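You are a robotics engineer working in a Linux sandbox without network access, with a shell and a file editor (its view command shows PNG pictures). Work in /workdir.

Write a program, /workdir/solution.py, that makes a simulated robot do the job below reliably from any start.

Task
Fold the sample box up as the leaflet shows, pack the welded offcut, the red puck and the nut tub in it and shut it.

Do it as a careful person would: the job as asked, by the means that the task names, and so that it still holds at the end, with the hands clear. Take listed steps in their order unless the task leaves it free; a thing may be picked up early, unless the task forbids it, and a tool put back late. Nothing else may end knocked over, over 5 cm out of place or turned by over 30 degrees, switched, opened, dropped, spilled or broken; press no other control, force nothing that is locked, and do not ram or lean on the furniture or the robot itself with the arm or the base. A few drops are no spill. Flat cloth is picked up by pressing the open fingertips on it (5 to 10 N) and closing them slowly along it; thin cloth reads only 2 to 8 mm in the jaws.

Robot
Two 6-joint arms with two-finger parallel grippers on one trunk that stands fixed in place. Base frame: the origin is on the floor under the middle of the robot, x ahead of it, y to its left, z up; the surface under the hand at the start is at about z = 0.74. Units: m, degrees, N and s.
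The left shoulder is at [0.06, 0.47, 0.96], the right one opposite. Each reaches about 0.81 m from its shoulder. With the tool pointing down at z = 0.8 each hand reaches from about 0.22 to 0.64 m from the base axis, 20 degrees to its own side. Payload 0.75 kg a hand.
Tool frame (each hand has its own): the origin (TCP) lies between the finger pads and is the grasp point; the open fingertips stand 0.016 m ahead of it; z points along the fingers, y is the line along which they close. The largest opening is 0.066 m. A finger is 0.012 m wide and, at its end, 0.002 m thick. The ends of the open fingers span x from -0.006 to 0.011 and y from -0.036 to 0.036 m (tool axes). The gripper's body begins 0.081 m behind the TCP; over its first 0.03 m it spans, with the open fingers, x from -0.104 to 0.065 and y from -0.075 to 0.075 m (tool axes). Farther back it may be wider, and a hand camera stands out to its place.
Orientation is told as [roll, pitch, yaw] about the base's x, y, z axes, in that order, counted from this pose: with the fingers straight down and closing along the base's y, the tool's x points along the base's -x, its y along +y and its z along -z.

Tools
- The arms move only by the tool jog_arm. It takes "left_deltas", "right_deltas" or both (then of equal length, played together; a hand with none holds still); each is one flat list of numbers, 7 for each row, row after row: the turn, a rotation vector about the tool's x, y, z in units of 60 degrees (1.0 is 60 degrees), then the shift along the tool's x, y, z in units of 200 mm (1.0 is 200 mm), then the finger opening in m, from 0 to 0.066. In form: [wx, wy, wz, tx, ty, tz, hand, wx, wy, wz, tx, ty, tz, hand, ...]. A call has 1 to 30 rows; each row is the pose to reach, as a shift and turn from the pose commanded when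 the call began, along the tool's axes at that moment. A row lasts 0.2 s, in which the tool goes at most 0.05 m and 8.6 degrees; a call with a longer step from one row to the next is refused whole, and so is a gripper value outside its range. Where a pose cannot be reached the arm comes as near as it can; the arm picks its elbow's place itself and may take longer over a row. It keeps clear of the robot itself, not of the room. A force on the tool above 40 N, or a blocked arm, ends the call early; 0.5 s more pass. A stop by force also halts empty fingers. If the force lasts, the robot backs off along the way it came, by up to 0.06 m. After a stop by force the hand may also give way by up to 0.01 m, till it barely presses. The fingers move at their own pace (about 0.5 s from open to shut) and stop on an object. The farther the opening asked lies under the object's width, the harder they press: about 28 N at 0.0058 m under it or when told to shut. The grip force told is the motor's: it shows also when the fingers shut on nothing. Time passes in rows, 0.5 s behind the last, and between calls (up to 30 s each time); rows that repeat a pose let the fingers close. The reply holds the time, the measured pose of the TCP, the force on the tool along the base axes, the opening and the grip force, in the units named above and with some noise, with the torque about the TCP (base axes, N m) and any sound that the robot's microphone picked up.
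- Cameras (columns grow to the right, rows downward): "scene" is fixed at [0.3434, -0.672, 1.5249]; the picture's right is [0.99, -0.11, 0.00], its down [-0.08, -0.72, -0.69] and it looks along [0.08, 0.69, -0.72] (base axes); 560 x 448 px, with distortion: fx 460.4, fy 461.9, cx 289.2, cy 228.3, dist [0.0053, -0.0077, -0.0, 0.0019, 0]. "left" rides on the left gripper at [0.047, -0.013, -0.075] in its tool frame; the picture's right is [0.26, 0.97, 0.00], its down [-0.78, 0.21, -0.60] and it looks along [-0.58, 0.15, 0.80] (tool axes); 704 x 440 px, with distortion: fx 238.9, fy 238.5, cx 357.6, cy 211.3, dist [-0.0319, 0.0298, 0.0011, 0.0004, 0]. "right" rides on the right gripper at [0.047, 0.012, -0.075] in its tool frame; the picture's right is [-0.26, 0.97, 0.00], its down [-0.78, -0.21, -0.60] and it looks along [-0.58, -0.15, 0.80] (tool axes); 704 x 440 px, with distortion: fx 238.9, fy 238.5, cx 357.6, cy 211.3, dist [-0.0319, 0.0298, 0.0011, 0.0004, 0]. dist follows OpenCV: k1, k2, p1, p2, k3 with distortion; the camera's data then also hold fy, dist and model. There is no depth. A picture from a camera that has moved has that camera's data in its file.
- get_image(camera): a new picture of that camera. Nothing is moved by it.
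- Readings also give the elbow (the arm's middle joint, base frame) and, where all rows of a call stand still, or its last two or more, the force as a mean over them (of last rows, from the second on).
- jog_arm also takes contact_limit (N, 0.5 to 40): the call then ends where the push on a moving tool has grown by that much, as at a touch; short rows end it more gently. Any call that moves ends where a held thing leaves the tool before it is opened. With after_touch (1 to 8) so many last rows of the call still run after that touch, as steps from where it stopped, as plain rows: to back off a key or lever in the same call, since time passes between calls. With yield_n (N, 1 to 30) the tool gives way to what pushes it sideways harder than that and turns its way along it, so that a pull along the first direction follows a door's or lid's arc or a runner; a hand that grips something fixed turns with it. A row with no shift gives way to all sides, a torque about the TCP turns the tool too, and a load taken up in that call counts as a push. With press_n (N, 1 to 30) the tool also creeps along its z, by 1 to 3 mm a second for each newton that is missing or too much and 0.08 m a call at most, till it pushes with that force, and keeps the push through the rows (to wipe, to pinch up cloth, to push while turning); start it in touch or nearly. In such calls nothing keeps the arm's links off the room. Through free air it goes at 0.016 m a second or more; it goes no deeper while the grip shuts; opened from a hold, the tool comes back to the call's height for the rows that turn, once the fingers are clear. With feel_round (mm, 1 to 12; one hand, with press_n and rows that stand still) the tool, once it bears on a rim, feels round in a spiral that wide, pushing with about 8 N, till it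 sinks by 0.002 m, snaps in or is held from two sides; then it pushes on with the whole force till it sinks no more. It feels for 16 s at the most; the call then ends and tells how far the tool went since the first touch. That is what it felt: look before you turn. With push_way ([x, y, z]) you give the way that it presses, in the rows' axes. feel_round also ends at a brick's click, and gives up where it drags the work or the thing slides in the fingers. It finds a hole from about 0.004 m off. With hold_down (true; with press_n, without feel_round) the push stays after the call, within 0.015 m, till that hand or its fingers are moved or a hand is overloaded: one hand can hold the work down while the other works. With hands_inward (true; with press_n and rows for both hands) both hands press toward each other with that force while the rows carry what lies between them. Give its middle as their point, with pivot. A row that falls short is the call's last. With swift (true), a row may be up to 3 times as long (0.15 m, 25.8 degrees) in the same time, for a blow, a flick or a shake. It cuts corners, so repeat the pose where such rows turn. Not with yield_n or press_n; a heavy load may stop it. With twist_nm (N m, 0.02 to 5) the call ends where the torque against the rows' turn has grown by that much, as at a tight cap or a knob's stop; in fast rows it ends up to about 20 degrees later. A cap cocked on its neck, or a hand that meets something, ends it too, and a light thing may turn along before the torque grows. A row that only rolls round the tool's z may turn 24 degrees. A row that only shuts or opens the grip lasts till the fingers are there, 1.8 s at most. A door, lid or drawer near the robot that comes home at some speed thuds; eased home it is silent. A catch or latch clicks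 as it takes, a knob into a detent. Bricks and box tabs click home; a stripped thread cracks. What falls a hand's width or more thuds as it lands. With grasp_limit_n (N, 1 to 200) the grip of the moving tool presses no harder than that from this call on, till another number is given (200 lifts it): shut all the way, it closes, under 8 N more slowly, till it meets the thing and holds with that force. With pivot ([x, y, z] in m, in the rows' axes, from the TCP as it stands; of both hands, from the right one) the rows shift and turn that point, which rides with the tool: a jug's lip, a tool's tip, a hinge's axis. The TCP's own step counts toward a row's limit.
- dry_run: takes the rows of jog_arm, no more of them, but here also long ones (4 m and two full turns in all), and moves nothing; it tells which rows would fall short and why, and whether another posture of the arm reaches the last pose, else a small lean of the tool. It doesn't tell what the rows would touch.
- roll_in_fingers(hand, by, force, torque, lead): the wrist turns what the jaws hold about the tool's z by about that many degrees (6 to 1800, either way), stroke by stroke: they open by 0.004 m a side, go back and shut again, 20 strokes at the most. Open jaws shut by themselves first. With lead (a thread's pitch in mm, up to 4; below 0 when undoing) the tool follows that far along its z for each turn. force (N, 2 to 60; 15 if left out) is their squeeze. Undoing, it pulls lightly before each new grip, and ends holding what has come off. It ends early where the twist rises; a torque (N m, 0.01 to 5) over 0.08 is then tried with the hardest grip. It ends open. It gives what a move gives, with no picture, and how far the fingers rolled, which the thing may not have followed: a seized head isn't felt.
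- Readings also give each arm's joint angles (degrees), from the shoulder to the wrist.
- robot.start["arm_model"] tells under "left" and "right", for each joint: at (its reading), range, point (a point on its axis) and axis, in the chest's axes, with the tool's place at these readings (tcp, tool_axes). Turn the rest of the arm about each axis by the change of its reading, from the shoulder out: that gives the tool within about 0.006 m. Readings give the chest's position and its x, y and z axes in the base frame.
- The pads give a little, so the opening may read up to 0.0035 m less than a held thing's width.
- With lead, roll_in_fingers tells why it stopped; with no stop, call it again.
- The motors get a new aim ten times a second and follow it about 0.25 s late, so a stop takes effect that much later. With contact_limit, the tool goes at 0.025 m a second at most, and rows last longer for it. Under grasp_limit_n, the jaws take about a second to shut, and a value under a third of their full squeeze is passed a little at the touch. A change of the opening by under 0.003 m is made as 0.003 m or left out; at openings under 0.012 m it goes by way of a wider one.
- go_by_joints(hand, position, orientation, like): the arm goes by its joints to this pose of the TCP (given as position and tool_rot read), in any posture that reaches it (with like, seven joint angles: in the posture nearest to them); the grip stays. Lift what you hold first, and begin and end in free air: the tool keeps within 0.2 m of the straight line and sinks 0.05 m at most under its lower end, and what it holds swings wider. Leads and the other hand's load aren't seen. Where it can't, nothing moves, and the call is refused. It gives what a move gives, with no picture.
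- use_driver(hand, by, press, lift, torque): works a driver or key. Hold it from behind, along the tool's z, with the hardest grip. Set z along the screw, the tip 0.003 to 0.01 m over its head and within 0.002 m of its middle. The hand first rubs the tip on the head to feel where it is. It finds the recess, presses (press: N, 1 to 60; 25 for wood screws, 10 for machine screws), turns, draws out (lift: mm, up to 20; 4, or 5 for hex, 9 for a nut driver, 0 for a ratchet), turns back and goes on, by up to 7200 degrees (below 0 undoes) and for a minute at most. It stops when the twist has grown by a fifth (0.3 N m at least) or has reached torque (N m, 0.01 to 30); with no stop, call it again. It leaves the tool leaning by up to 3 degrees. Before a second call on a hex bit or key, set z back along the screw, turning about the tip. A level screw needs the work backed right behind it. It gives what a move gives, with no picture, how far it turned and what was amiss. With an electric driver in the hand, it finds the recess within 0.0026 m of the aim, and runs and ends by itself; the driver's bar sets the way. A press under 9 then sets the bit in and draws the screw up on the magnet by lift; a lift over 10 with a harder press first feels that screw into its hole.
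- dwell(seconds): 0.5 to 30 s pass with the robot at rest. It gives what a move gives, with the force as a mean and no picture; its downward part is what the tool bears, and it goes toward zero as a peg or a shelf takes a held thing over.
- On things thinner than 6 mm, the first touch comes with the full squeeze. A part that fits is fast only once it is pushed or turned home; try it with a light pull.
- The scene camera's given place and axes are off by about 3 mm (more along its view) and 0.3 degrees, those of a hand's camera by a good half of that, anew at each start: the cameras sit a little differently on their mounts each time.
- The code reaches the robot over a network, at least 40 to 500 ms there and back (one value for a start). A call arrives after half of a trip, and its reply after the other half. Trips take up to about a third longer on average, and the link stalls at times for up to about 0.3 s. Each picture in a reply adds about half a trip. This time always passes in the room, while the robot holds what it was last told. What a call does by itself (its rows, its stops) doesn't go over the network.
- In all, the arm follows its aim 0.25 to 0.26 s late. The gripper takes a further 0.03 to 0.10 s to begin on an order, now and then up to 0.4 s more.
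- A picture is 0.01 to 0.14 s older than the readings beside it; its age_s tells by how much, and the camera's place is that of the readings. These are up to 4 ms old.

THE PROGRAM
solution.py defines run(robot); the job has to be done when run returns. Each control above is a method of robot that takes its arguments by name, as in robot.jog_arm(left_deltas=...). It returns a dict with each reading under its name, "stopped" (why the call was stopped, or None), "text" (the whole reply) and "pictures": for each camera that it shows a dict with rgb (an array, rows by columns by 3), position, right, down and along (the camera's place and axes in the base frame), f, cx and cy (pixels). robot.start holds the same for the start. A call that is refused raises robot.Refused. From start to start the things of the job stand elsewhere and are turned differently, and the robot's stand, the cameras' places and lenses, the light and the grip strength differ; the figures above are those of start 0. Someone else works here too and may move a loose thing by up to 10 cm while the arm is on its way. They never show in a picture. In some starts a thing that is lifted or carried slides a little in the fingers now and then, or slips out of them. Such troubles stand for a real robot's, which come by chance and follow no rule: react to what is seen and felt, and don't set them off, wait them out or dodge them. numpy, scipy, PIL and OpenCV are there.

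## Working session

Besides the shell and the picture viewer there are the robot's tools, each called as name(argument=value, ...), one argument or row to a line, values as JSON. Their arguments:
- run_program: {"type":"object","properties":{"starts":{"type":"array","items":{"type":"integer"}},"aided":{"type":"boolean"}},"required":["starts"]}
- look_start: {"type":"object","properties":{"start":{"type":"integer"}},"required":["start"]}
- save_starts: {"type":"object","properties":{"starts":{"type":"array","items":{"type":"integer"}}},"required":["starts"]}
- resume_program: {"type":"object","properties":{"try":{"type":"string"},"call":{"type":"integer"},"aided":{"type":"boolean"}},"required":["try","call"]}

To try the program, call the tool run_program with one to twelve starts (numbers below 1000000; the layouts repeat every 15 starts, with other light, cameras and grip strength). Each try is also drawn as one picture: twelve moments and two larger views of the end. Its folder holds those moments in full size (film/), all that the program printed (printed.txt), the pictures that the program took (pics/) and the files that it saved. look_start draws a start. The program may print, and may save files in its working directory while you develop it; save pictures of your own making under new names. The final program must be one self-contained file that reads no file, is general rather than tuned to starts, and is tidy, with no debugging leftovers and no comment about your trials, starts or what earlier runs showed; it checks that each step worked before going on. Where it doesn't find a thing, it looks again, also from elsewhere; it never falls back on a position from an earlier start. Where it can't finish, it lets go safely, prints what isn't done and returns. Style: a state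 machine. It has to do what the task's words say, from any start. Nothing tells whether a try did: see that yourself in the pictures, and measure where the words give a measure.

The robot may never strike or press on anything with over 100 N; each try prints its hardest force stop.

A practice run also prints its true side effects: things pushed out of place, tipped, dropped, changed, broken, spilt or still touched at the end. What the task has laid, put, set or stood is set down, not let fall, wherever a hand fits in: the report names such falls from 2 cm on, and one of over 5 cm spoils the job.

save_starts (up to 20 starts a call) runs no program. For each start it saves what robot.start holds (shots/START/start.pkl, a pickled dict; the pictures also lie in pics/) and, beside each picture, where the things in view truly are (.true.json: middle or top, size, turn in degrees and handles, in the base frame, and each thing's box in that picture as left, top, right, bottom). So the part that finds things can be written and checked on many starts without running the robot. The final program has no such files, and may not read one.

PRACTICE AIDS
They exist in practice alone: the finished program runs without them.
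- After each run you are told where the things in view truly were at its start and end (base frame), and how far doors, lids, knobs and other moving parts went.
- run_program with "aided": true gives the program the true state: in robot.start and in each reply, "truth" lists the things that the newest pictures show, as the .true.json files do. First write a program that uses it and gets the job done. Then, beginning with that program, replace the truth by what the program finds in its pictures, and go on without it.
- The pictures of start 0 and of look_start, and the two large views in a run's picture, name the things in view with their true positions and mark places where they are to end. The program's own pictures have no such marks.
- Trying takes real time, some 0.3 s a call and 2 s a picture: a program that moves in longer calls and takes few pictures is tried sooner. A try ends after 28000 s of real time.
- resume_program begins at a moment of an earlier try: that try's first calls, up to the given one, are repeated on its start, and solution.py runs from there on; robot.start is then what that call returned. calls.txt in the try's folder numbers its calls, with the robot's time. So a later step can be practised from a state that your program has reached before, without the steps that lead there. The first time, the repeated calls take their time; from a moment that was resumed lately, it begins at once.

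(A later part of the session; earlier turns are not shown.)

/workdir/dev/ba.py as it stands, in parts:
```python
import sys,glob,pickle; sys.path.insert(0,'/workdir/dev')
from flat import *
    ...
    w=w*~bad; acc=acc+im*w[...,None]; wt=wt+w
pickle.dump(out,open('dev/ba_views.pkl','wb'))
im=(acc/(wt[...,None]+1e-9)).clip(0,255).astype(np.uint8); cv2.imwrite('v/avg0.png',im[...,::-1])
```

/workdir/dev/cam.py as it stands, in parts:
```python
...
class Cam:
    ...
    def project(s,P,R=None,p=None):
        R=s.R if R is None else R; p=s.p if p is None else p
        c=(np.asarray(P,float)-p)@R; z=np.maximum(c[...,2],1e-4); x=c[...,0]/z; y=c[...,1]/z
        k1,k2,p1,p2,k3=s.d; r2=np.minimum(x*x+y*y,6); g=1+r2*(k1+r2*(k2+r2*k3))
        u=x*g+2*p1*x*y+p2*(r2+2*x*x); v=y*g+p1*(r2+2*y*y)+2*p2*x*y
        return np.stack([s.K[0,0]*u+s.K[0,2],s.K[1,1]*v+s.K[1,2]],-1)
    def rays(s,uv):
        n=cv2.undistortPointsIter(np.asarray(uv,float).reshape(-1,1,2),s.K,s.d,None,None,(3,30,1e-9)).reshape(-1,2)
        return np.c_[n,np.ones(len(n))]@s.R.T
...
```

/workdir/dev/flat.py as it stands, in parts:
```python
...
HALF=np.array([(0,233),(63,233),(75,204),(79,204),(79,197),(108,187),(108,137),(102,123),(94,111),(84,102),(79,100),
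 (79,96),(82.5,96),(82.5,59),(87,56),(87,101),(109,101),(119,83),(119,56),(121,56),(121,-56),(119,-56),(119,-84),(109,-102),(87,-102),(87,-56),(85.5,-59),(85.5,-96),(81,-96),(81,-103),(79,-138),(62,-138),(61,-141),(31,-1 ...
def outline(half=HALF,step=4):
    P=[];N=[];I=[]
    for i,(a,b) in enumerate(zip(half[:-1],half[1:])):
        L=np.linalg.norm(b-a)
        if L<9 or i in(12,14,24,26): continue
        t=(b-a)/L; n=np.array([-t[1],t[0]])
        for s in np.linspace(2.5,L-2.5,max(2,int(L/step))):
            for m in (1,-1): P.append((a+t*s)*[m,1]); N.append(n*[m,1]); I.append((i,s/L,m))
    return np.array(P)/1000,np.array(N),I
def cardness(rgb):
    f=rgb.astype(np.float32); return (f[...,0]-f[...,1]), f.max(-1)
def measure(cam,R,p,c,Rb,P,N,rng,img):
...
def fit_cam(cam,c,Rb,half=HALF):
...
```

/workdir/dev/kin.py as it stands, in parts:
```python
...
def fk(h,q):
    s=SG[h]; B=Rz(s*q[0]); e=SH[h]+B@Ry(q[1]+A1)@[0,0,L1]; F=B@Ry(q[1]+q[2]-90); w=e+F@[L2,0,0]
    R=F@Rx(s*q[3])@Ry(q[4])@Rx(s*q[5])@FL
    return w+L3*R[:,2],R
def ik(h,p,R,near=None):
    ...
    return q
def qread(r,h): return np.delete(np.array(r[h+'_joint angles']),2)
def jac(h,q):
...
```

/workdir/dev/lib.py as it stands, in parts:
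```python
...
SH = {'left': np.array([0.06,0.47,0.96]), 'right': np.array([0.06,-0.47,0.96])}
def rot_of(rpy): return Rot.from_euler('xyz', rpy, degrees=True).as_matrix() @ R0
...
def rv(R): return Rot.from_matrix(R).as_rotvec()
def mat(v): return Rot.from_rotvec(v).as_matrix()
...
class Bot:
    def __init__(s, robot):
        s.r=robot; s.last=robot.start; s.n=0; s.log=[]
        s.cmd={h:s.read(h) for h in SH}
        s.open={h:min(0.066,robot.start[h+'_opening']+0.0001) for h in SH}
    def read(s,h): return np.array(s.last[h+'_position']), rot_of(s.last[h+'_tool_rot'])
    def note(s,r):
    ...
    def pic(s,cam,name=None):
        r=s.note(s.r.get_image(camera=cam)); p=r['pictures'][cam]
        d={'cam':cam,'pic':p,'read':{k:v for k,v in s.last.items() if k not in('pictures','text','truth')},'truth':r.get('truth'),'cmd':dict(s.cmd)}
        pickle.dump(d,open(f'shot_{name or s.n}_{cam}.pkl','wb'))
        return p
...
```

View /workdir/v/avg0.png

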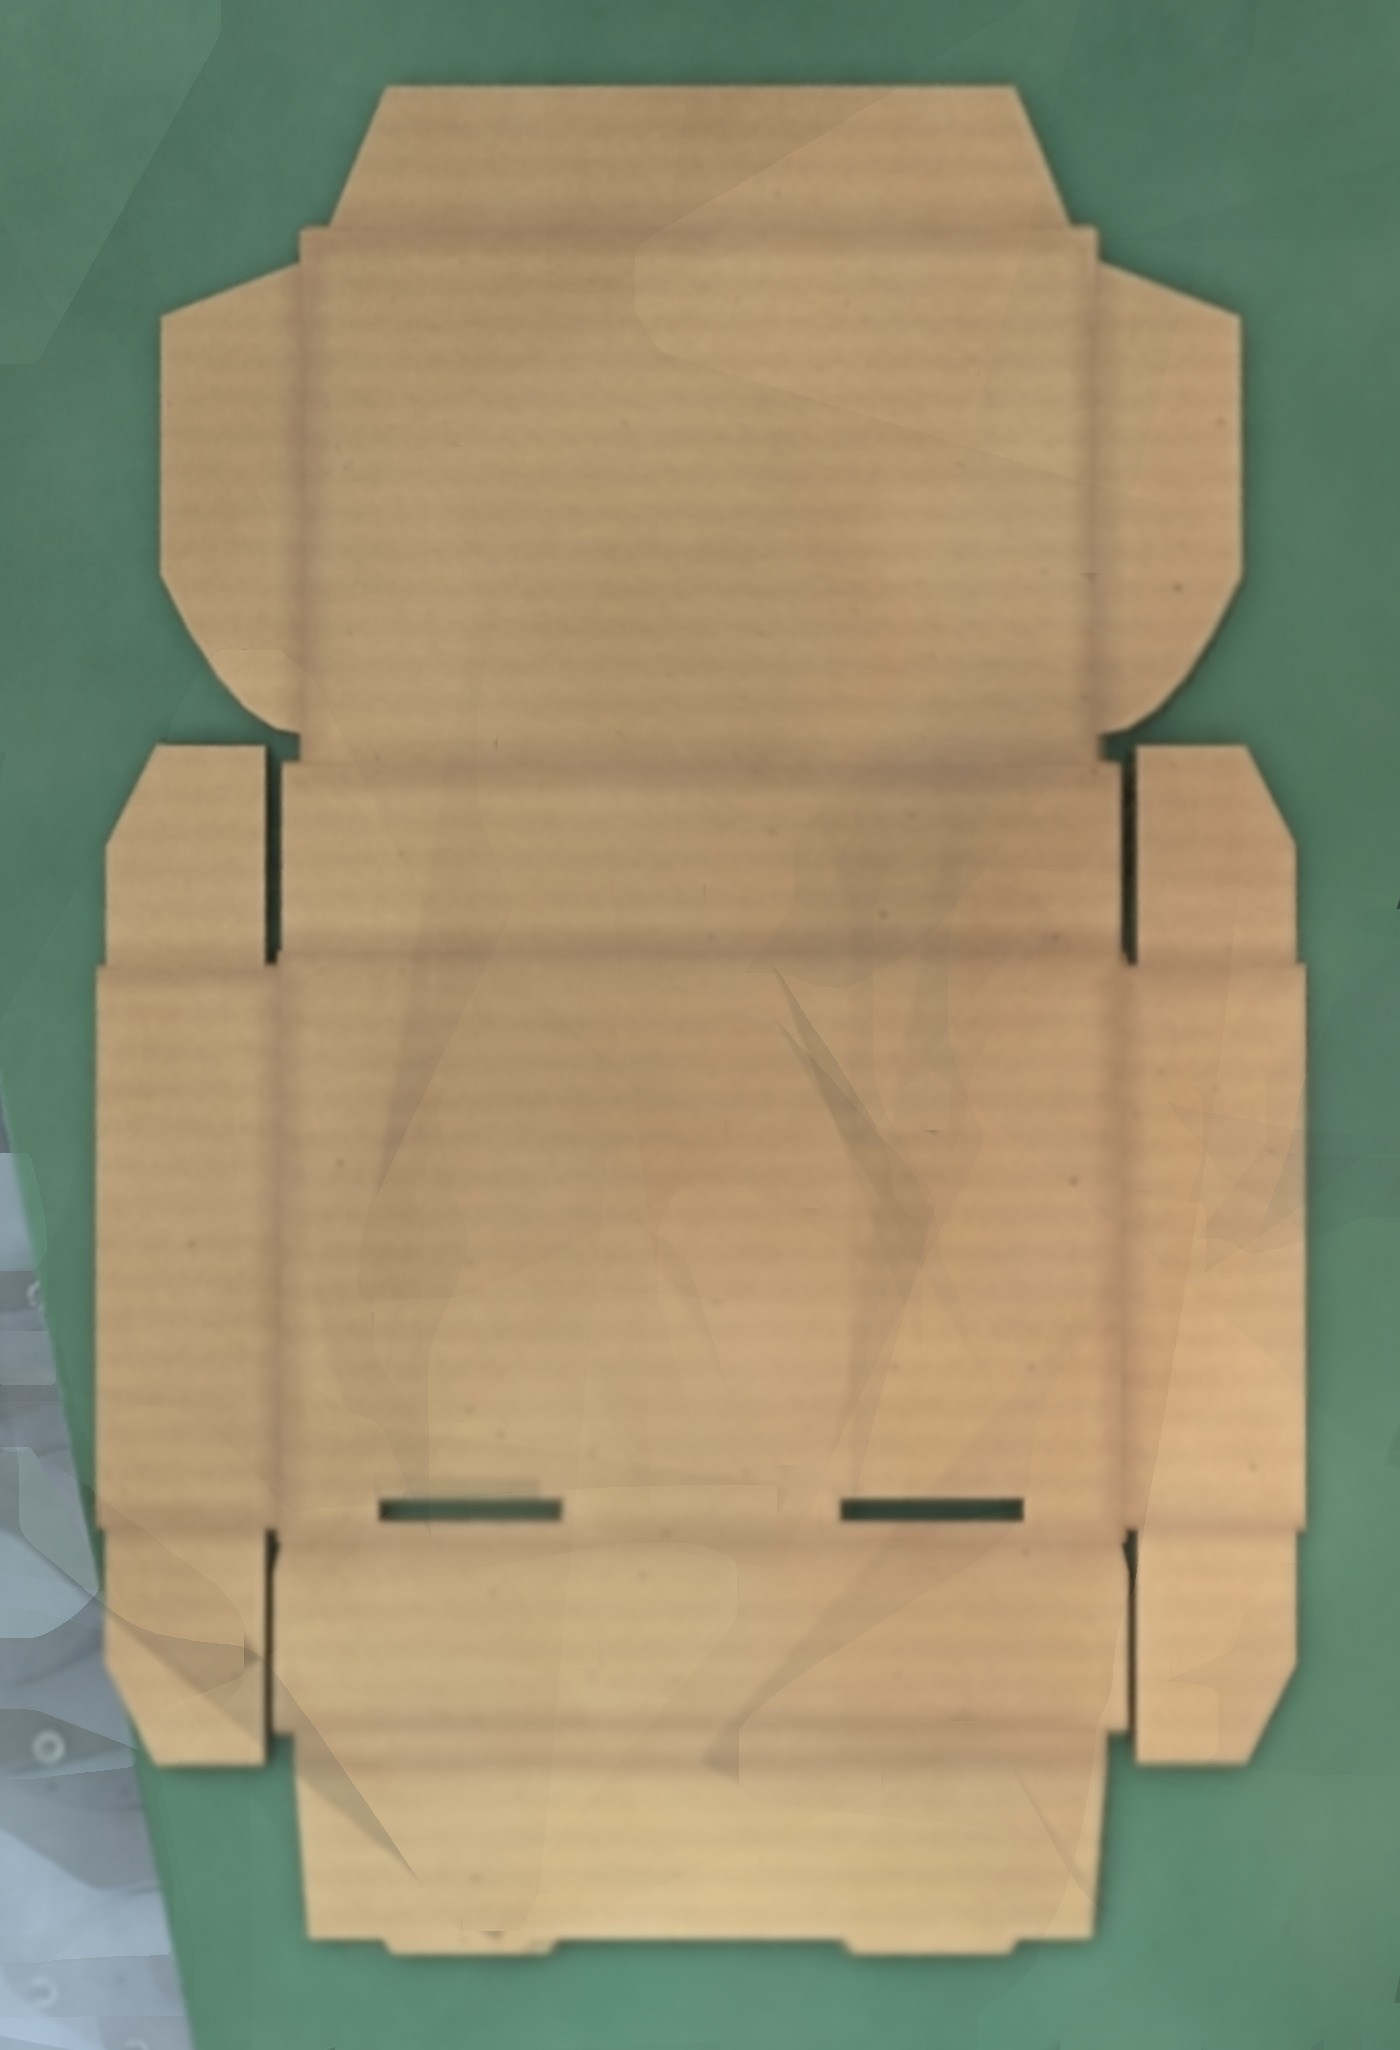

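```bash
cd /workdir; python3 - <<'E'
import re
s=open('dev/flat.py').read()
a=s.index('HALF='); b=s.index('def outline')
s=s[:a]+'''HALF=np.array([(0,232.3),(63,232.3),(74,204.2),(79.7,204.2),(79.7,197.3),(108,186.3),(108,134.9),(102,123.3),(96.4,114.1),(91,108.1),(85,104.1),(79.7,102.9),
 (79.7,97.2),(84,97.2),(84,59),(87,56.4),(87,100.6),(109,100.6),(119,80.4),(119,56.4),(121,56.4),(121,-56.2),(119,-56.2),(119,-83),(109,-103.2),(87,-103.2),(87,-56.2),(85.5,-62),(85.5,-96.5),(81.2,-96.5),(81.2,-103.2),(78.5,-138.2),(63,-138.2),(61.6,-141.2),(30,-141.2),(28.6,-138.2),(0,-138.2)],float)
'''+s[b:]
s=s.replace('i in(12,14,24,26)','i in(13,15,25,27)')
open('dev/flat.py','w').write(s)
E
cat > dev/ba2.py <<'E'
import sys,glob,pickle; sys.path.insert(0,'/workdir/dev')
from flat import *
from lib import *
from scipy.optimize import least_squares
V=pickle.load(open('dev/ba_views.pkl','rb'))
P,N,I=outline(HALF,3); seg=np.array([i[0] for i in I]); fr=np.array([i[1] for i in I]); segs=sorted(set(seg)); si=np.array([segs.index(k) for k in seg])
M=[]
for f,c,Rb,R,p in V:
    d=pickle.load(open(f,'rb')); cam=Cam(d['pic']); R,p,m,res=fit_cam(cam,c,Rb)
    W,q,n,ok=measure(cam,R,p,c,Rb,P,N,2,cardness(cam.rgb))
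    if ok.sum()<120: continue
    Nw=np.c_[N,0*fr]@Rb.T
    def f_(x): 
        off=(x[6:8].sum()*0)
        return ((cam.project(W[ok],mat(x[:3])@R,p+x[3:6])-q[ok])*n[ok]).sum(1)
    r0=f_(np.zeros(8)); J=np.array([(f_(np.eye(8)[k]*1e-6)-r0)/1e-6 for k in range(6)]).T
    g=(((cam.project(W+Nw*1e-5,R,p)-cam.project(W,R,p))*n).sum(1)/1e-2)[ok]   # px per mm
    facing=(W[:,2]<.741)[ok]
    M.append((f,d,cam,R,p,r0,J,g,ok,facing))
nv=len(M); ns=len(segs); n=6*nv+2*ns+2
A=[];B=[]
for k,(f,d,cam,R,p,r0,J,g,ok,facing) in enumerate(M):
    a=np.zeros((len(r0),n)); a[:,6*k:6*k+6]=J; i=np.arange(len(r0))
    a[i,6*nv+2*si[ok]]=g*(1-fr[ok]); a[i,6*nv+2*si[ok]+1]=g*fr[ok]; a[:,-2]=~facing; a[:,-1]=facing
    A.append(a);B.append(-r0)
A=np.vstack(A);B=np.concatenate(B); w=np.ones(len(B))
pr=np.zeros((2*ns,n)); pr[:,6*nv:6*nv+2*ns]=np.eye(2*ns)*.2
for it in range(8):
    x=np.linalg.lstsq(np.vstack([A*w[:,None],pr]),np.r_[B*w,np.zeros(2*ns)],rcond=None)[0]; r=A@x-B; w=1/np.sqrt(1+(r/.2)**2)
print('res',np.median(abs(r)),np.median(abs(B)),'bias px',x[-2:])
for j,s in enumerate(segs): print(s,HALF[s],HALF[s+1],x[6*nv+2*j:6*nv+2*j+2].round(2))
for k,(f,d,cam,R,p,*_) in enumerate(M):
    R=mat(x[6*k:6*k+3])@R; p=p+x[6*k+3:6*k+6]; h=d['cam']; rd=d['read']; tp=np.array(rd[h+'_position']); tR=rot_of(rd[h+'_tool_rot']); D=R@cam.R.T
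    print(f[-18:],'dcam',((p-cam.p)*1e3).round(1),'dtcp',((p+D@(tp-cam.p)-tp)*1e3).round(1),'rot w',np.degrees(rv(D)).round(1),'rot t',np.degrees(tR.T@rv(D)).round(1),np.round(rd[h+'_joint angles']))
E
python3 dev/ba2.py
```

```text
res 0.06525687934148955 0.09909106026932062 bias px [-0.0006 -0.1942]
0 [  0.  232.3] [ 63.  232.3] [0.49 0.47]
1 [ 63.  232.3] [ 74.  204.2] [0.23 0.65]
4 [ 79.7 197.3] [108.  186.3] [0.23 0.14]
5 [108.  186.3] [108.  134.9] [0.45 0.45]
6 [108.  134.9] [102.  123.3] [0.67 0.9 ]
7 [102.  123.3] [ 96.4 114.1] [0.87 0.55]
16 [ 87.  100.6] [109.  100.6] [-0.48 -0.47]
17 [109.  100.6] [119.   80.4] [-0.23 -0.15]
18 [119.   80.4] [119.   56.4] [ 0.03 -0.09]
20 [121.   56.4] [121.  -56.2] [-0.09 -0.12]
22 [119.  -56.2] [119. -83.] [-0.15 -0.02]
23 [119. -83.] [ 109.  -103.2] [ 0.1  -0.04]
24 [ 109.  -103.2] [  87.  -103.2] [0.17 0.21]
30 [  81.2 -103.2] [  78.5 -138.2] [-0.01 -0.17]
31 [  78.5 -138.2] [  63.  -138.2] [-0.26 -0.16]
33 [  61.6 -141.2] [  30.  -141.2] [-0.24 -0.23]
35 [  28.6 -138.2] [   0.  -138.2] [-0.2  -0.22]
3/shot_v0_left.pkl dcam [-2.6 -3.3 -4.2] dtcp [-1.2 -2.9 -3.7] rot w [-0.8 -0.3  2.4] rot t [ 0.5 -0.8 -2.3] [52. 48.  0. 47.  0. 90.  2.]
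shot_v12_right.pkl dcam [ 3.9 -4.4  3.9] dtcp [ 0.6 -5.1  2.4] rot w [ 0.6  3.  -2.5] rot t [-2.9  1.5  2.3] [52. 47.  0. 47.  0. 91.  2.]
shot_v13_right.pkl dcam [ 3.3 -2.9  4.3] dtcp [-0.2 -3.2  2.9] rot w [ 0.9  2.8 -2.7] rot t [-2.8  1.6  2.2] [43. 52.  0. 46.  1. 92.  3.]
shot_v14_right.pkl dcam [ 1.1 -5.7  1.3] dtcp [-1.  -5.   1.3] rot w [ 0.9  2.7 -3. ] rot t [-3.2 -0.9  2.5] [ 47.  48.   0.  54.  -7.  86. -42.]
shot_v16_right.pkl dcam [ 7.8 -1.6  7. ] dtcp [ 2.4 -2.   6.1] rot w [ 0.2  3.2 -2.6] rot t [-1.1  3.2  2.4] [49. 50.  0. 55. 15. 89. 47.]
shot_v17_right.pkl dcam [ 2.8 -3.3  4.1] dtcp [-0.6 -3.3  3.5] rot w [ 0.5  2.4 -3.1] rot t [-3.4  0.7  1.9] [ 46.  52.   0.  58.  -6.  95. -13.]
shot_v19_right.pkl dcam [ 3.3 -8.6  1.2] dtcp [ 1.2 -7.9  1.5] rot w [ 0.4  2.6 -3.4] rot t [-2.9 -1.6  2.7] [ 60.  48.   0.  60. -13.  80. -57.]
3/shot_v1_left.pkl dcam [-2.4 -2.7 -3.9] dtcp [-1.1 -2.1 -3.4] rot w [-0.6 -0.6  2.3] rot t [ 0.5 -0.8 -2.3] [43. 52.  0. 46.  1. 92.  3.]
shot_v21_right.pkl dcam [ 2.8 -4.   2.2] dtcp [-0.7 -3.2  1.6] rot w [ 1.   2.4 -2.7] rot t [-3.4  0.3  1.3] [ 40.  53.   0.  43.  -9. 107. -22.]
3/shot_v2_left.pkl dcam [-4.1 -2.3 -4.1] dtcp [-2.  -3.1 -3.5] rot w [-0.9 -0.6  2.3] rot t [-0.2 -0.9 -2.3] [ 47.  48.   0.  54.  -7.  86. -42.]
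3/shot_v3_left.pkl dcam [-1.3 -1.8 -3.9] dtcp [-1.3 -1.1 -3.8] rot w [-0.  -0.4  2.4] rot t [ 0.8 -0.4 -2.3] [38. 53.  0. 49. 12. 94. 37.]
3/shot_v4_left.pkl dcam [-0.9 -2.  -3.7] dtcp [-1.1 -1.4 -3.7] rot w [-0.1 -0.2  2.5] rot t [ 0.9 -0.2 -2.3] [49. 50.  0. 55. 15. 88. 47.]
3/shot_v5_left.pkl dcam [-3.6 -1.8 -4.7] dtcp [-2.  -1.9 -4.5] rot w [-0.4 -1.   2.2] rot t [ 0.3 -0.9 -2.3] [ 46.  52.   0.  58.  -6.  95. -13.]
3/shot_v6_left.pkl dcam [-0.2 -1.  -3.4] dtcp [-0.9 -0.6 -3.3] rot w [ 0.  -0.2  2.6] rot t [ 1.  -0.2 -2.4] [37. 35.  0. 87. 20. 68. 58.]
3/shot_v7_left.pkl dcam [-5.1 -1.7 -4.6] dtcp [-3.3 -3.3 -4.1] rot w [-1.1 -0.4  2.2] rot t [-0.3 -0.7 -2.4] [ 60.  48.   0.  60. -13.  80. -57.]
3/shot_v8_left.pkl dcam [-1.5 -2.  -4.1] dtcp [-1.2 -1.2 -3.9] rot w [-0.1 -0.5  2.4] rot t [ 0.8 -0.5 -2.3] [38. 58.  0. 42.  9. 98. 28.]
3/shot_v9_left.pkl dcam [-3.4 -1.6 -5.1] dtcp [-1.7 -1.6 -4.8] rot w [-0.4 -1.   2. ] rot t [ 0.2 -0.9 -2.1] [ 39.  52.   0.  44.  -9. 107. -22.]
t0/shot_0_left.pkl dcam [-0.6 -0.2  0.5] dtcp [-0.7  1.1  0.1] rot w [-0.5  0.8  2.9] rot t [ 1.   0.2 -2.9] [41. 27.  0. 82.  0. 71.  1.]
t0/shot_1_left.pkl dcam [-0.6 -0.7  0.6] dtcp [-0.6  0.9  0.2] rot w [-0.5  0.8  3. ] rot t [ 0.9  0.2 -3. ] [41. 32.  0. 85.  0. 62.  1.]
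t0/shot_2_left.pkl dcam [-0.8 -0.5  0.5] dtcp [-0.5  1.3  0. ] rot w [-0.8  1.   3. ] rot t [ 0.7  0.2 -3.2] [41. 40.  0. 81.  0. 49.  1.]
t0/shot_3_left.pkl dcam [-0.9  0.3  0.5] dtcp [-0.3  2.  -0.1] rot w [-0.8  1.2  2.9] rot t [ 0.7  0.2 -3.1] [51. 36.  0. 82. -0. 49.  2.]
t0/shot_4_left.pkl dcam [-0.7  0.5  1.1] dtcp [0.7 2.7 0.3] rot w [-1.1  1.7  2.7] rot t [ 0.2  0.2 -3.4] [51. 37.  0. 82. -1. 26.  2.]
t0/shot_5_left.pkl dcam [-2.7  1.8 -0.6] dtcp [-1.4  0.   0.1] rot w [-0.5  0.8  3. ] rot t [ 0.3 -0.9 -3. ] [ 40.  36.   0.  79.   1.  66. -90.]
t0/shot_7_left.pkl dcam [2.  2.1 0.4] dtcp [ 0.4  3.8 -1.1] rot w [-1.3  1.2  2.8] rot t [ 0.1  0.2 -3.3] [ 40.  23.   0. 108.   0.  20.  60.]
t0/shot_9_left.pkl dcam [-0.7 -0.6  0.4] dtcp [-0.7  0.9  0. ] rot w [-0.5  0.7  3.1] rot t [ 0.9  0.2 -3.1] [38. 26.  0. 97.  0. 58. -1.]
```

```bash
cd /workdir; cat >> dev/ba2.py <<'E'
from kin import *
print()
NOM={'left':(np.array([.047,-.0125,-.075]),np.array([[0.2574,-0.7752,-0.5769],[0.9663,0.2064,0.1537],[0,-0.597,0.8022]])),'right':(np.array([.047,.0125,-.075]),np.array([[-0.2554,-0.7753,-0.5777],[0.9668,-0.2052,-0.152],[0,-0.5973,0.802]]))}
for grp in ('012_start13/shot_v*left','012_start13/shot_v*right','003'):
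    import fnmatch
    G=[(k,m) for k,m in enumerate(M) if fnmatch.fnmatch(m[0],'runs/'+grp+'*')]
    D=[]
    for k,(f,d,cam,R,p,r0,J,*_) in G:
        R=mat(x[6*k:6*k+3])@R; p=p+x[6*k+3:6*k+6]; h=d['cam']; rd=d['read']; tp=np.array(rd[h+'_position']); tR=rot_of(rd[h+'_tool_rot']); q=ik(h,tp,tR,near=qread(rd,h))
        C=np.linalg.inv(J.T@J)*0.4**2+np.diag([.001]*3+[.0002]*3)**2
        D.append((h,q,tp,tR,R,p,np.linalg.cholesky(np.linalg.inv(C)).T,cam))
    print(grp,'cam in tool',[(tR.T@(cam.p-tp)*1e3).round(1) for h,q,tp,tR,R,p,L,cam in D[:7:2]])
    for name,sig in (('joints',[3]*6+[.3]*3+[1.5]*3+[.01]*6),('tool',[.001]*6+[3]*3+[4]*3+[.01]*6),('world+tool',[.001]*6+[3]*3+[4]*3+[3]*3+[4]*3),('all',[3]*6+[3]*3+[4]*3+[3]*3+[4]*3)):
        def res(y,raw=False):
            o=[]
            for h,q,tp,tR,R,p,L,cam in D:
                a,Ra=fk(h,q+y[:6]); Rw=mat(np.radians(y[12:15])); Ra=Rw@Ra
                Rc=Ra@mat(np.radians(y[6:9]))@tR.T@cam.R; pc=a+y[15:18]/1e3+Ra@(y[9:12]/1e3+mat(np.radians(y[6:9]))@NOM[h][0])
                e=np.r_[rv(R@Rc.T),p-pc]; o.append(np.r_[np.degrees(e[:3]),e[3:]*1e3] if raw else L@e)
            return np.array(o) if raw else np.r_[np.concatenate(o),y/sig]
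        r=least_squares(res,np.zeros(18)); print('  ',name,round(r.cost*2/len(D)/6,2),r.x.round(1),'rms',np.sqrt((res(r.x,True)**2).mean(0)).round(2))
E
python3 dev/ba2.py | tail -15
```

```text
012_start13/shot_v*left cam in tool [array([ 46.2, -11.8, -75.4]), array([ 46.5, -11.6, -75.3]), array([ 46.3, -13. , -75.7]), array([ 46.2, -13.5, -75.5])]
   joints 1.36 [ 0.1 -0.4  0.6  0.4 -0.9  2.4  0.2 -0.1 -0.  -2.   0.2  3.6 -0.  -0.   0.  -0.   0.  -0. ] rms [0.05 0.09 0.03 0.56 0.42 0.22]
   tool 13.41 [ 0.  -0.  -0.   0.  -0.   0.   0.5 -0.5 -2.3 -2.6 -1.3  3.  -0.  -0.   0.  -0.  -0.   0. ] rms [0.3  0.34 0.15 1.01 0.73 0.51]
   world+tool 2.09 [-0.  -0.  -0.   0.  -0.   0.   0.2 -0.2 -2.1 -2.1  0.2  1.8 -0.6 -0.2  0.3 -1.3 -1.7 -1.3] rms [0.04 0.08 0.15 0.3  0.21 0.4 ]
   all 0.22 [-0.1  0.2 -0.1  0.4 -0.7  1.   0.  -0.  -1.  -1.5  0.3  1.2 -0.1 -0.1  0.1 -3.  -0.1  0. ] rms [0.03 0.03 0.02 0.18 0.13 0.11]
012_start13/shot_v*right cam in tool [array([ 47.4,  12.3, -75. ]), array([ 47.8,  12.4, -75.1]), array([ 47.5,  12.5, -75. ]), array([ 47.3,  12.4, -75. ])]
   joints 3.69 [-1.5  0.6 -0.4  2.9  1.2  0.9  0.3  0.   0.   1.8  1.  -5.4 -0.   0.   0.   0.   0.   0. ] rms [0.07 0.09 0.04 0.51 0.71 0.46]
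   tool 144.82 [-0.   0.   0.   0.   0.   0.  -2.5  0.4  2.3  5.3  0.  -1.6  0.1  0.1 -0.   0.  -0.  -0. ] rms [0.96 1.35 0.34 4.94 2.76 1.84]
   world+tool 16.49 [ 0.   0.   0.   0.   0.   0.  -0.2  0.1  1.   2.2  2.7 -3.1  0.8  2.7 -1.8  2.1 -4.9 -0.7] rms [0.28 0.2  0.3  0.96 0.47 1.5 ]
   all 1.06 [-1.  -1.   1.4  2.8  1.   0.9  0.   0.   0.9  1.   1.  -2.1  0.1  0.1  0.4  6.2  0.7 -2.9] rms [0.07 0.06 0.03 0.27 0.25 0.55]
003 cam in tool [array([ 45.4, -12.4, -75. ]), array([ 45.4, -12.2, -75. ]), array([ 45.9, -12.3, -74. ]), array([ 46.4, -13.6, -74.3])]
   joints 0.52 [-0.4  0.1 -0.1  1.   0.2  2.2  0.  -0.  -0.  -0.8  0.6 -0.5 -0.   0.  -0.   0.   0.  -0. ] rms [0.05 0.04 0.05 0.27 0.29 0.34]
   tool 13.87 [-0.   0.   0.   0.   0.   0.   0.6  0.  -3.1 -0.5  1.3  0.  -0.   0.   0.   0.   0.  -0. ] rms [0.37 0.29 0.21 0.7  0.72 0.38]
   world+tool 2.02 [-0.   0.   0.   0.   0.   0.  -0.   0.  -1.7 -1.2  0.4 -0.4 -0.6  0.8  1.3 -0.1  1.  -0.6] rms [0.07 0.1  0.07 0.58 0.7  0.46]
   all 0.24 [-0.  -0.1  0.1  1.   0.3  1.1  0.  -0.  -1.1 -0.9  0.5 -0.3 -0.1 -0.   0.4  2.5  1.6 -0.9] rms [0.04 0.04 0.05 0.1  0.22 0.26]
```

```bash
cd /workdir; cat > /tmp/a.py <<'E'
import cv2,numpy as np
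o=[]
for f in ['runs/012_start13/pics/006_left.png','runs/012_start13/pics/038_right.png']:
    im=cv2.imread(f); g=((im/255.)**0.6*255).astype(np.uint8)
    o.append(cv2.resize(g[110:300,180:540],None,fx=4,fy=4,interpolation=cv2.INTER_CUBIC))
cv2.imwrite('v/m.png',np.vstack(o))
E
python3 /tmp/a.py
```

```text
(no output)
```

View /workdir/v/m.png

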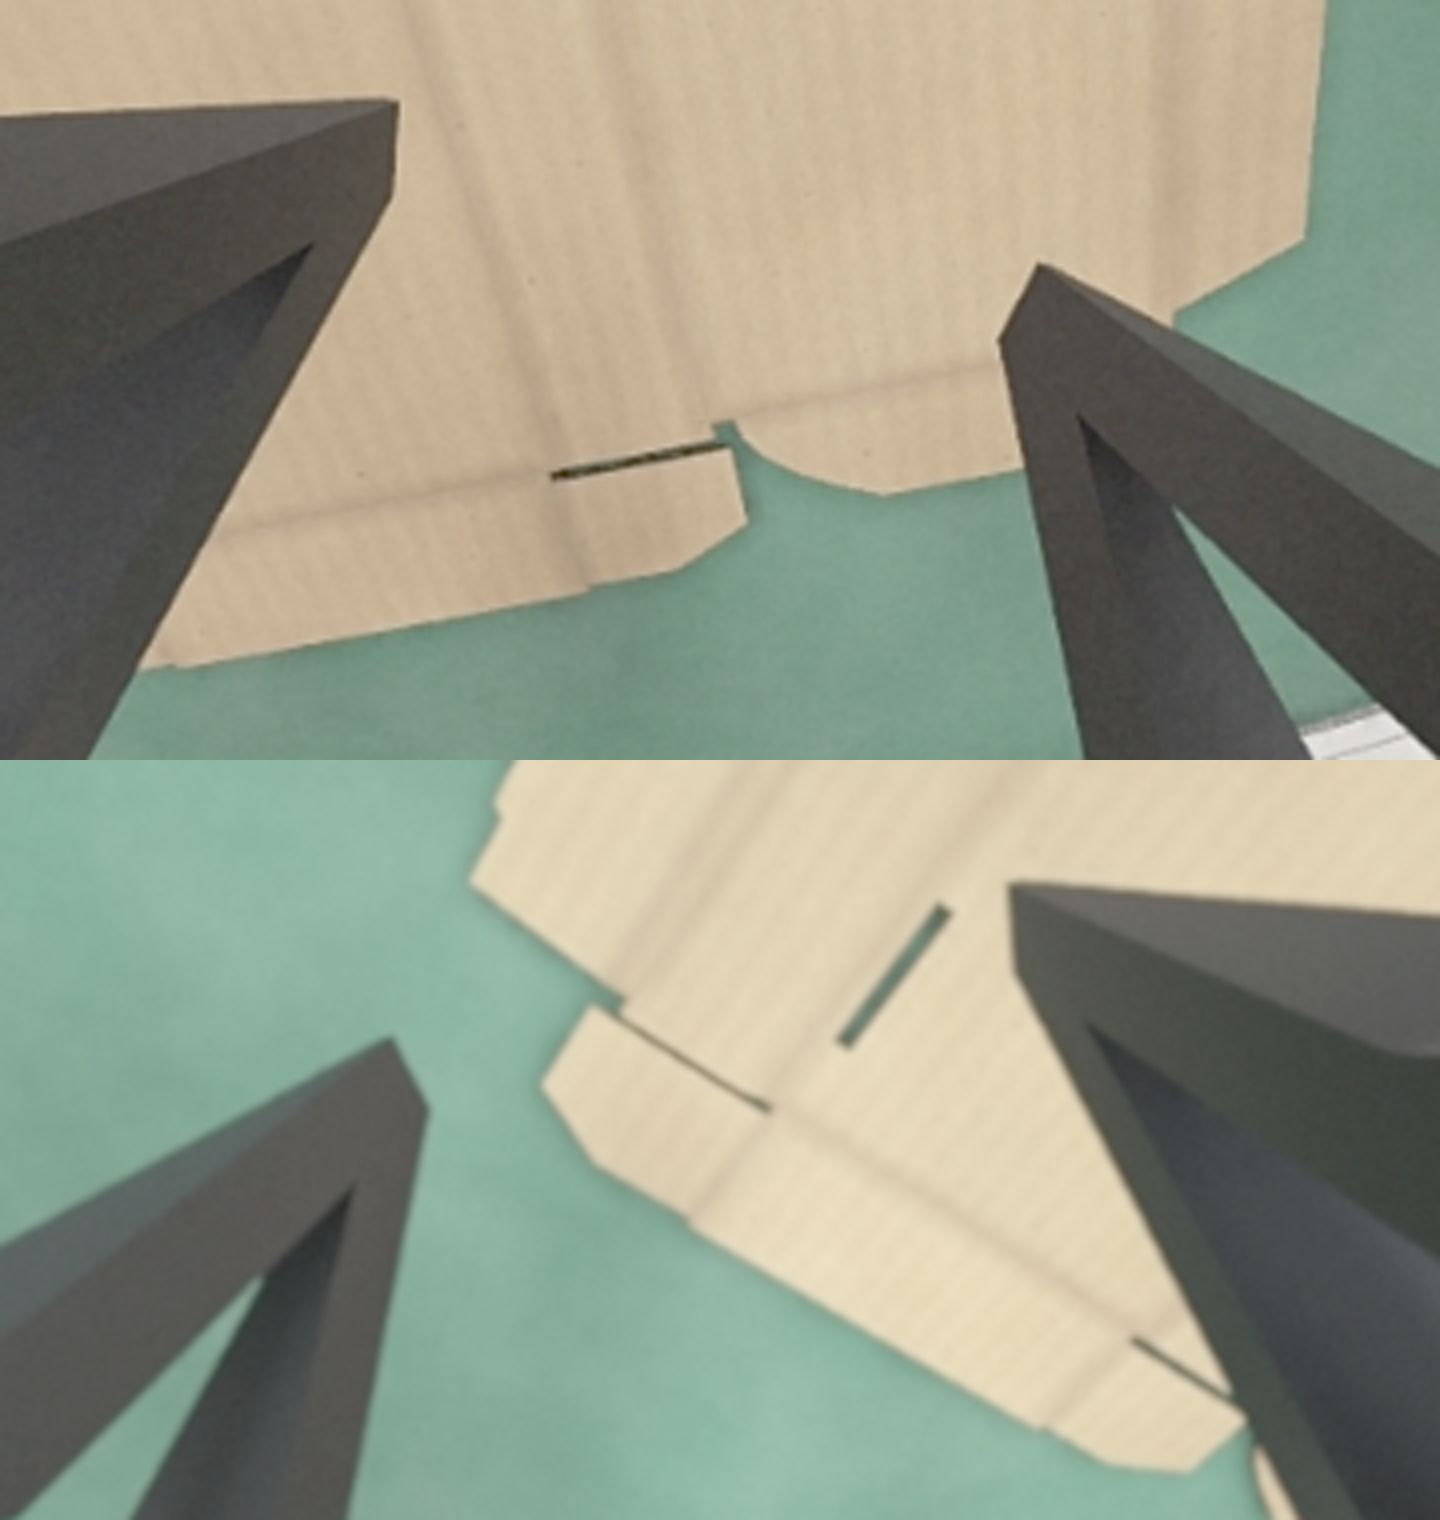

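```bash
cd /workdir; cat > dev/fing.py <<'E'
import sys,glob,pickle; sys.path.insert(0,'/workdir/dev')
from cam import *
from lib import *
from scipy.ndimage import map_coordinates
from scipy.optimize import least_squares
def orth(M): u,_,v=np.linalg.svd(M); return u@v
NOM={'left':(np.array([.047,-.0125,-.075]),orth(np.array([[0.2574,-0.7752,-0.5769],[0.9663,0.2064,0.1537],[0,-0.597,0.8022]]))),'right':(np.array([.047,.0125,-.075]),orth(np.array([[-0.2554,-0.7753,-0.5777],[0.9668,-0.2052,-0.152],[0,-0.5973,0.802]])))}
G0=np.array([15.7,-1.5,.15,8.5,.29,1.5,.34,0.,0.])
def lines(G,o):
    zt,x0,a,x1,b,t0,c,dg,sl=G; g=o*500+dg; P=[];T=[];O=[]
    for s in (1,-1):
        for x in np.linspace(0,7,8): P.append((x,s*g,zt)); T.append((1,0,0)); O.append((0,0,1))
        for d in np.linspace(3,42,14): P.append((x0-a*d,s*(g+sl*d),zt-d)); T.append((a,0,1)); O.append((-1,0,0))
        for d in np.linspace(3,25,12): P.append((x1+b*d,s*(g+t0+c*d),zt-d)); T.append((b,s*c,-1)); O.append((1,0,0))
    return np.array(P)/1e3,np.array(T,float),np.array(O,float)
def meas(cam,R,p,G,o,rng):
    P,T,O=lines(G,o); uv=cam.project(P,R,p); t=cam.project(P+T*1e-4,R,p)-uv; t/=np.linalg.norm(t,axis=1)[:,None]; n=np.c_[t[:,1],-t[:,0]]
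    n*=np.sign(((cam.project(P+O*1e-3,R,p)-uv)*n).sum(1))[:,None]
    V=cam.rgb.astype(np.float32).max(-1); s=np.arange(-rng-3,rng+3.01,.5); S=uv[:,None]+s[None,:,None]*n[:,None]
    v=map_coordinates(V,[S[...,1],S[...,0]],order=1); out=np.full(len(P),np.nan)
    for k in range(len(P)):
        g=v[k,12:]-v[k,:-12]; g=np.where((v[k,:-12]<75)&(g>35),g,-1); j=int(g.argmax())
        if g[j]<0: continue
        seg=v[k,j:j+13]; lvl=(seg[0]+seg[-1])/2; q=np.nonzero((seg[:-1]<=lvl)&(seg[1:]>lvl))[0][0]; out[k]=s[j+q]+.5*(lvl-seg[q])/(seg[q+1]-seg[q])
    ok=np.isfinite(out); return uv+n*np.nan_to_num(out)[:,None],n,ok
def mount(h,x): return mat(np.radians(x[:3]))@NOM[h][1],NOM[h][0]+x[3:6]/1e3
def fit_mount(cam,h,o,G):
    x=np.zeros(6)
    for rng,fs in((9,3),(4,1),(2,.3)):
        q,n,ok=meas(cam,*mount(h,x),G,o,rng); P=lines(G,o)[0]
        r=least_squares(lambda x:np.r_[((cam.project(P,*mount(h,x))-q)*n).sum(1)[ok],x[:3]*2,x[3:]*.2],x,loss='soft_l1',f_scale=fs); x=r.x
    return x,(q,n,ok),np.median(abs(r.fun[:-6]))
if __name__=='__main__':
    D=[]
    for k in range(15):
        d=pickle.load(open(f'shots/{k}/start.pkl','rb'))
        for h in SH: D.append(((k,h),Cam(d['pictures'][h]),h,d[h+'_opening']))
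    for f in glob.glob('runs/012_start13/shot_o*')+glob.glob('runs/012_start13/shot_v1?_*')+glob.glob('runs/012_start13/shot_v?_*'):
        d=pickle.load(open(f,'rb')); h=d['cam']; D.append(((13,h),Cam(d['pic']),h,d['read'][h+'_opening']))
    keys=sorted(set(d[0] for d in D)); G=G0
    for it in range(2):
        F=[fit_mount(c,h,o,G) for k,c,h,o in D]
        def res(y):
            X=y[9:].reshape(-1,6); o_=[]
            for (k,c,h,o),(x,(q,n,ok),_) in zip(D,F): o_.append(((c.project(lines(y[:9],o)[0],*mount(h,X[keys.index(k)]))-q)*n).sum(1)[ok])
            return np.r_[np.concatenate(o_),(X*[3,3,3,.4,.4,.4]).ravel()]
        y=np.r_[G,np.zeros(6*len(keys))]
        for k,f in zip(D,F): y[9+6*keys.index(k[0]):][:6]=f[0]
        r=least_squares(res,y,loss='soft_l1',f_scale=.3,max_nfev=6); G=r.x[:9]; print(G,np.median(abs(r.fun)))
    X=r.x[9:].reshape(-1,6); print(X.mean(0),X.std(0)); print(keys[-4:],X[-4:],X[:2])
    for (k,c,h,o),f in zip(D,F):
        if k[0] in(13,0): print(k,o,f[0].round(2),f[1][2].sum(),round(f[2],2))
E
time python3 dev/fing.py
```

```text
[15.7488 -1.4961  0.1739  8.5647  0.2554  1.5155  0.329  -0.051   0.0234] 0.4989776419233486
[18.4898 -1.6878  0.3263  7.8302  0.2491  3.4582  0.3348  0.9177  0.0796] 0.14042070047076755
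[-0.0756 -0.9208  0.0004  2.5778  0.1453 -0.0755] [0.7663 0.2142 0.4416 1.2507 1.7519 1.5178]
[(13, 'left'), (13, 'right'), (14, 'left'), (14, 'right')] [[ 0.6721 -0.8376  0.3542  0.9469  1.3523  1.9664]
 [-0.6602 -0.4002 -0.3615  3.2516 -0.0629 -0.6433]
 [ 0.5506 -1.1507  0.5496  3.7952  2.3755 -1.8495]
 [-0.8784 -1.0417 -0.6022  2.2145 -0.6484 -0.5495]] [[ 0.8099 -0.9472  0.3053  1.9757  2.0354 -0.0837]
 [-0.9415 -0.9626 -0.3392  2.0584 -1.9503 -0.047 ]]
(0, 'left') 0.0659 [ 1.11 -1.57  0.28  2.02  2.9  -0.01] 68 0.15
(0, 'right') 0.0659 [-1.24 -1.57 -0.31  2.07 -2.81  0.04] 68 0.12
(13, 'left') 0.066 [ 1.07 -1.62  0.4   1.23  2.45  2.01] 68 0.13
(13, 'right') 0.066 [-1.38 -1.44 -0.52  3.87 -1.8  -0.42] 68 0.1
(13, 'right') 0.02 [ 0.07  0.05 -0.93 -3.55 -2.16 12.57] 57 0.35
(13, 'left') 0.02 [-0.6  -0.02 -0.36 -2.68 -0.15  5.02] 46 0.23
(13, 'right') 0.04 [-1.3  -0.08 -0.46  1.34 -1.66  0.14] 68 0.38
(13, 'left') 0.04 [ 1.27 -0.16  0.49 -1.12  2.84  2.03] 68 0.37
(13, 'right') 0.066 [-1.42 -1.47 -0.56  3.91 -1.93 -0.36] 68 0.1
(13, 'right') 0.066 [-1.26 -1.38 -0.27  3.74 -1.37 -0.31] 53 0.09
(13, 'right') 0.066 [-1.21 -1.22 -0.22  3.59 -1.27 -0.41] 62 0.08
(13, 'right') 0.066 [-1.28 -1.37 -0.44  3.72 -1.58 -0.31] 65 0.12
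(13, 'right') 0.066 [-1.42 -1.52 -0.57  3.96 -1.94 -0.29] 68 0.11
(13, 'right') 0.066 [-1.39 -1.42 -0.55  3.83 -1.89 -0.37] 68 0.11
(13, 'right') 0.066 [-1.35 -1.41 -0.51  3.8  -1.78 -0.38] 68 0.1
(13, 'right') 0.066 [-1.4  -1.39 -0.51  3.79 -1.84 -0.38] 68 0.12
(13, 'left') 0.066 [ 1.1  -1.59  0.39  1.18  2.48  2.05] 68 0.15
(13, 'left') 0.066 [ 1.1  -1.63  0.41  1.24  2.51  2.02] 68 0.14
(13, 'left') 0.066 [ 1.07 -1.58  0.37  1.16  2.4   2.02] 66 0.17
(13, 'left') 0.066 [ 1.12 -1.59  0.42  1.2   2.54  2.01] 67 0.15
(13, 'left') 0.066 [ 0.82 -1.32  0.43  1.08  2.28  1.07] 68 0.11
(13, 'left') 0.066 [ 1.1  -1.62  0.4   1.22  2.49  2.06] 68 0.13
(13, 'left') 0.066 [ 1.11 -1.61  0.41  1.2   2.51  2.06] 68 0.14
(13, 'left') 0.066 [ 1.1  -1.69  0.39  1.29  2.46  2.14] 67 0.15
(13, 'left') 0.066 [ 1.11 -1.63  0.4   1.23  2.51  2.09] 68 0.15
(13, 'left') 0.066 [ 1.1  -1.62  0.4   1.22  2.5   2.06] 68 0.12
real	0m11.967s
user	0m12.738s
sys	0m0.196s
```

```bash
cd /workdir; cat > dev/fing2.py <<'E'
from fing import *
# triangulate each line from the three openings, in the nominal tool frame (mount error stays in)
for h,fs in (('left',['v9','o10','o11']),('right',['v21','o22','o23'])):
    D=[]
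    for f in fs:
        d=pickle.load(open(f'runs/012_start13/shot_{f}_{h}.pkl','rb')); c=Cam(d['pic']); o=d['read'][h+'_opening']
        x,(q,n,ok),_=fit_mount(c,h,o,G0); c.p,c.R=NOM[h]; D.append((o,c.rays(q),ok))
    for j,s in enumerate((1,-1)):
        for name,sl in (('tip',slice(0,8)),('low',slice(8,22)),('up',slice(22,34))):
            A=[];B=[]
            for o,r,ok in D:
                r=r[34*j:][sl][ok[34*j:][sl]]
                if len(r)<5: continue
                r=r/np.linalg.norm(r,axis=1)[:,None]; u,sv,vt=np.linalg.svd(r); n=vt[2]; A.append(n); B.append(n@(NOM[h][0]*1e3-[0,s*o*500,0])); 
                print('      ',name,o,len(r),(r@n*240).round(1))
            A=np.array(A);B=np.array(B); t=np.linalg.svd(A)[2][2]; k=0 if name=='tip' else 2; t=t/t[k]
            p=np.linalg.lstsq(np.vstack([A,np.eye(3)[k]]),np.r_[B,3.5 if k==0 else 16],rcond=None)[0]
            print(h,s,name,'dir',t.round(3),'pt',p.round(2),(A@p-B).round(2))
E
cd /workdir; PYTHONPATH=dev python3 dev/fing2.py | grep -v '^   ' ;  PYTHONPATH=dev python3 dev/fing2.py | grep '^   ' | head -18
```

```text
Traceback (most recent call last):
  File "/workdir/dev/fing2.py", line 1, in <module>
    from fing import *
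  File "/workdir/dev/fing.py", line 2, in <module>
    from cam import *
  File "/workdir/dev/cam.py", line 1, in <module>
    import numpy as np, cv2
ModuleNotFoundError: No module named 'cv2'
Traceback (most recent call last):
  File "/workdir/dev/fing2.py", line 1, in <module>
    from fing import *
  File "/workdir/dev/fing.py", line 2, in <module>
    from cam import *
  File "/workdir/dev/cam.py", line 1, in <module>
    import numpy as np, cv2
ModuleNotFoundError: No module named 'cv2'
```

```bash
cd /workdir; python3 dev/fing2.py > /tmp/o; grep -v '^   ' /tmp/o; grep '^   ' /tmp/o | head -18
```

```text
left 1 tip dir [ 1.    -0.007 -0.015] pt [ 3.5  -0.43 14.11] [-0.03 -0.07  0.04]
left 1 low dir [ 0.332 -0.084  1.   ] pt [ 0.38 -0.34 16.  ] [-0.07 -0.14 -0.07]
left 1 up dir [-0.222 -0.372  1.   ] pt [ 9.31  1.53 16.  ] [-0.01 -0.02  0.01]
left -1 tip dir [ 1.     0.002 -0.075] pt [ 3.5  -0.23 14.4 ] [ 0. -0.]
left -1 low dir [0.374 0.103 1.   ] pt [ 1.03  0.07 16.  ] [ 0. -0.]
left -1 up dir [-0.195  0.447  1.   ] pt [ 9.7  -1.18 16.  ] [-0.02 -0.05  0.03]
right 1 tip dir [ 1.    -0.009 -0.111] pt [ 3.5  -1.08 16.66] [0. 0.]
right 1 low dir [ 0.364 -0.101  1.   ] pt [-2.72 -1.07 16.  ] [-0. -0.]
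right 1 up dir [-0.185 -0.47   1.   ] pt [ 7.52  0.53 16.  ] [-0.01 -0.02  0.01]
right -1 tip dir [ 1.    0.03 -0.07] pt [ 3.5  -1.07 16.75] [-0.01  0.01 -0.01]
right -1 low dir [0.372 0.106 1.   ] pt [-3.01 -1.15 16.  ] [-0.01 -0.02 -0.01]
right -1 up dir [-0.219  0.39   1.   ] pt [ 6.93 -3.8  16.  ] [ 0.01  0.02 -0.01]
       tip 0.066 8 [ 0.1  0.  -0.1 -0.1 -0.   0.1  0.   0. ]
       tip 0.04 8 [-0.3 -0.2 -0.2  0.1  1.5 -0.4 -0.4 -0.3]
       tip 0.02 8 [ 0.1 -0.  -0.  -0.1 -0.   0.1  0.1 -0.1]
       low 0.066 14 [ 0.   0.  -0.1 -0.1  0.1  0.  -0.  -0.1  0.   0.1  0.   0.1 -0.  -0. ]
       low 0.04 14 [-0.3 -0.2 -0.3  1.4 -0.1 -0.1 -0.  -0.2 -0.1 -0.1 -0.1 -0.   0.1  0.1]
       low 0.02 14 [-0.4 -0.1 -0.1 -0.2  0.1  0.2  0.2  0.2  0.3  0.3  0.5  0.4 -2.1  0.7]
       up 0.066 12 [-0.   0.  -0.  -0.1 -0.1  0.2 -0.   0.1  0.1  0.  -0.2 -0. ]
       up 0.04 12 [ 0.1 -0.   0.  -0.  -0.  -0.1  0.  -0.1 -0.  -0.  -0.1  0.2]
       up 0.02 12 [ 0.  -0.  -0.  -0.   0.   0.1  0.   0.   0.1 -0.  -0.1  0. ]
       tip 0.066 8 [ 0.  -0.  -0.1  0.   0.1  0.1 -0.  -0.1]
       tip 0.04 8 [ 0.1 -0.  -0.2  0.1 -0.1  0.   0.1 -0. ]
       low 0.066 14 [-0.   0.  -0.   0.1  0.   0.  -0.   0.   0.   0.  -0.  -0.1 -0.   0.1]
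       low 0.04 14 [ 0.   0.  -0.1 -0.1  0.   0.   0.   0.1 -0.  -0.1  0.   0.1  0.  -0.1]
       up 0.066 12 [ 0.1 -0.  -0.   0.  -0.  -0.1 -0.   0.  -0.  -0.1  0.1  0. ]
       up 0.04 12 [-0.  -0.  -0.   0.1 -0.1  0.1 -0.1  0.1 -0.2  0.   0.  -0. ]
       up 0.02 12 [ 0.   0.  -0.  -0.1 -0.   0.  -0.   0.   0.1 -0.1  0.  -0. ]
       tip 0.066 8 [ 0. -0. -0.  0.  0.  0.  0. -0.]
       tip 0.04 8 [ 0.   0.  -0.  -0.  -0.1  0.1 -0.   0. ]
```

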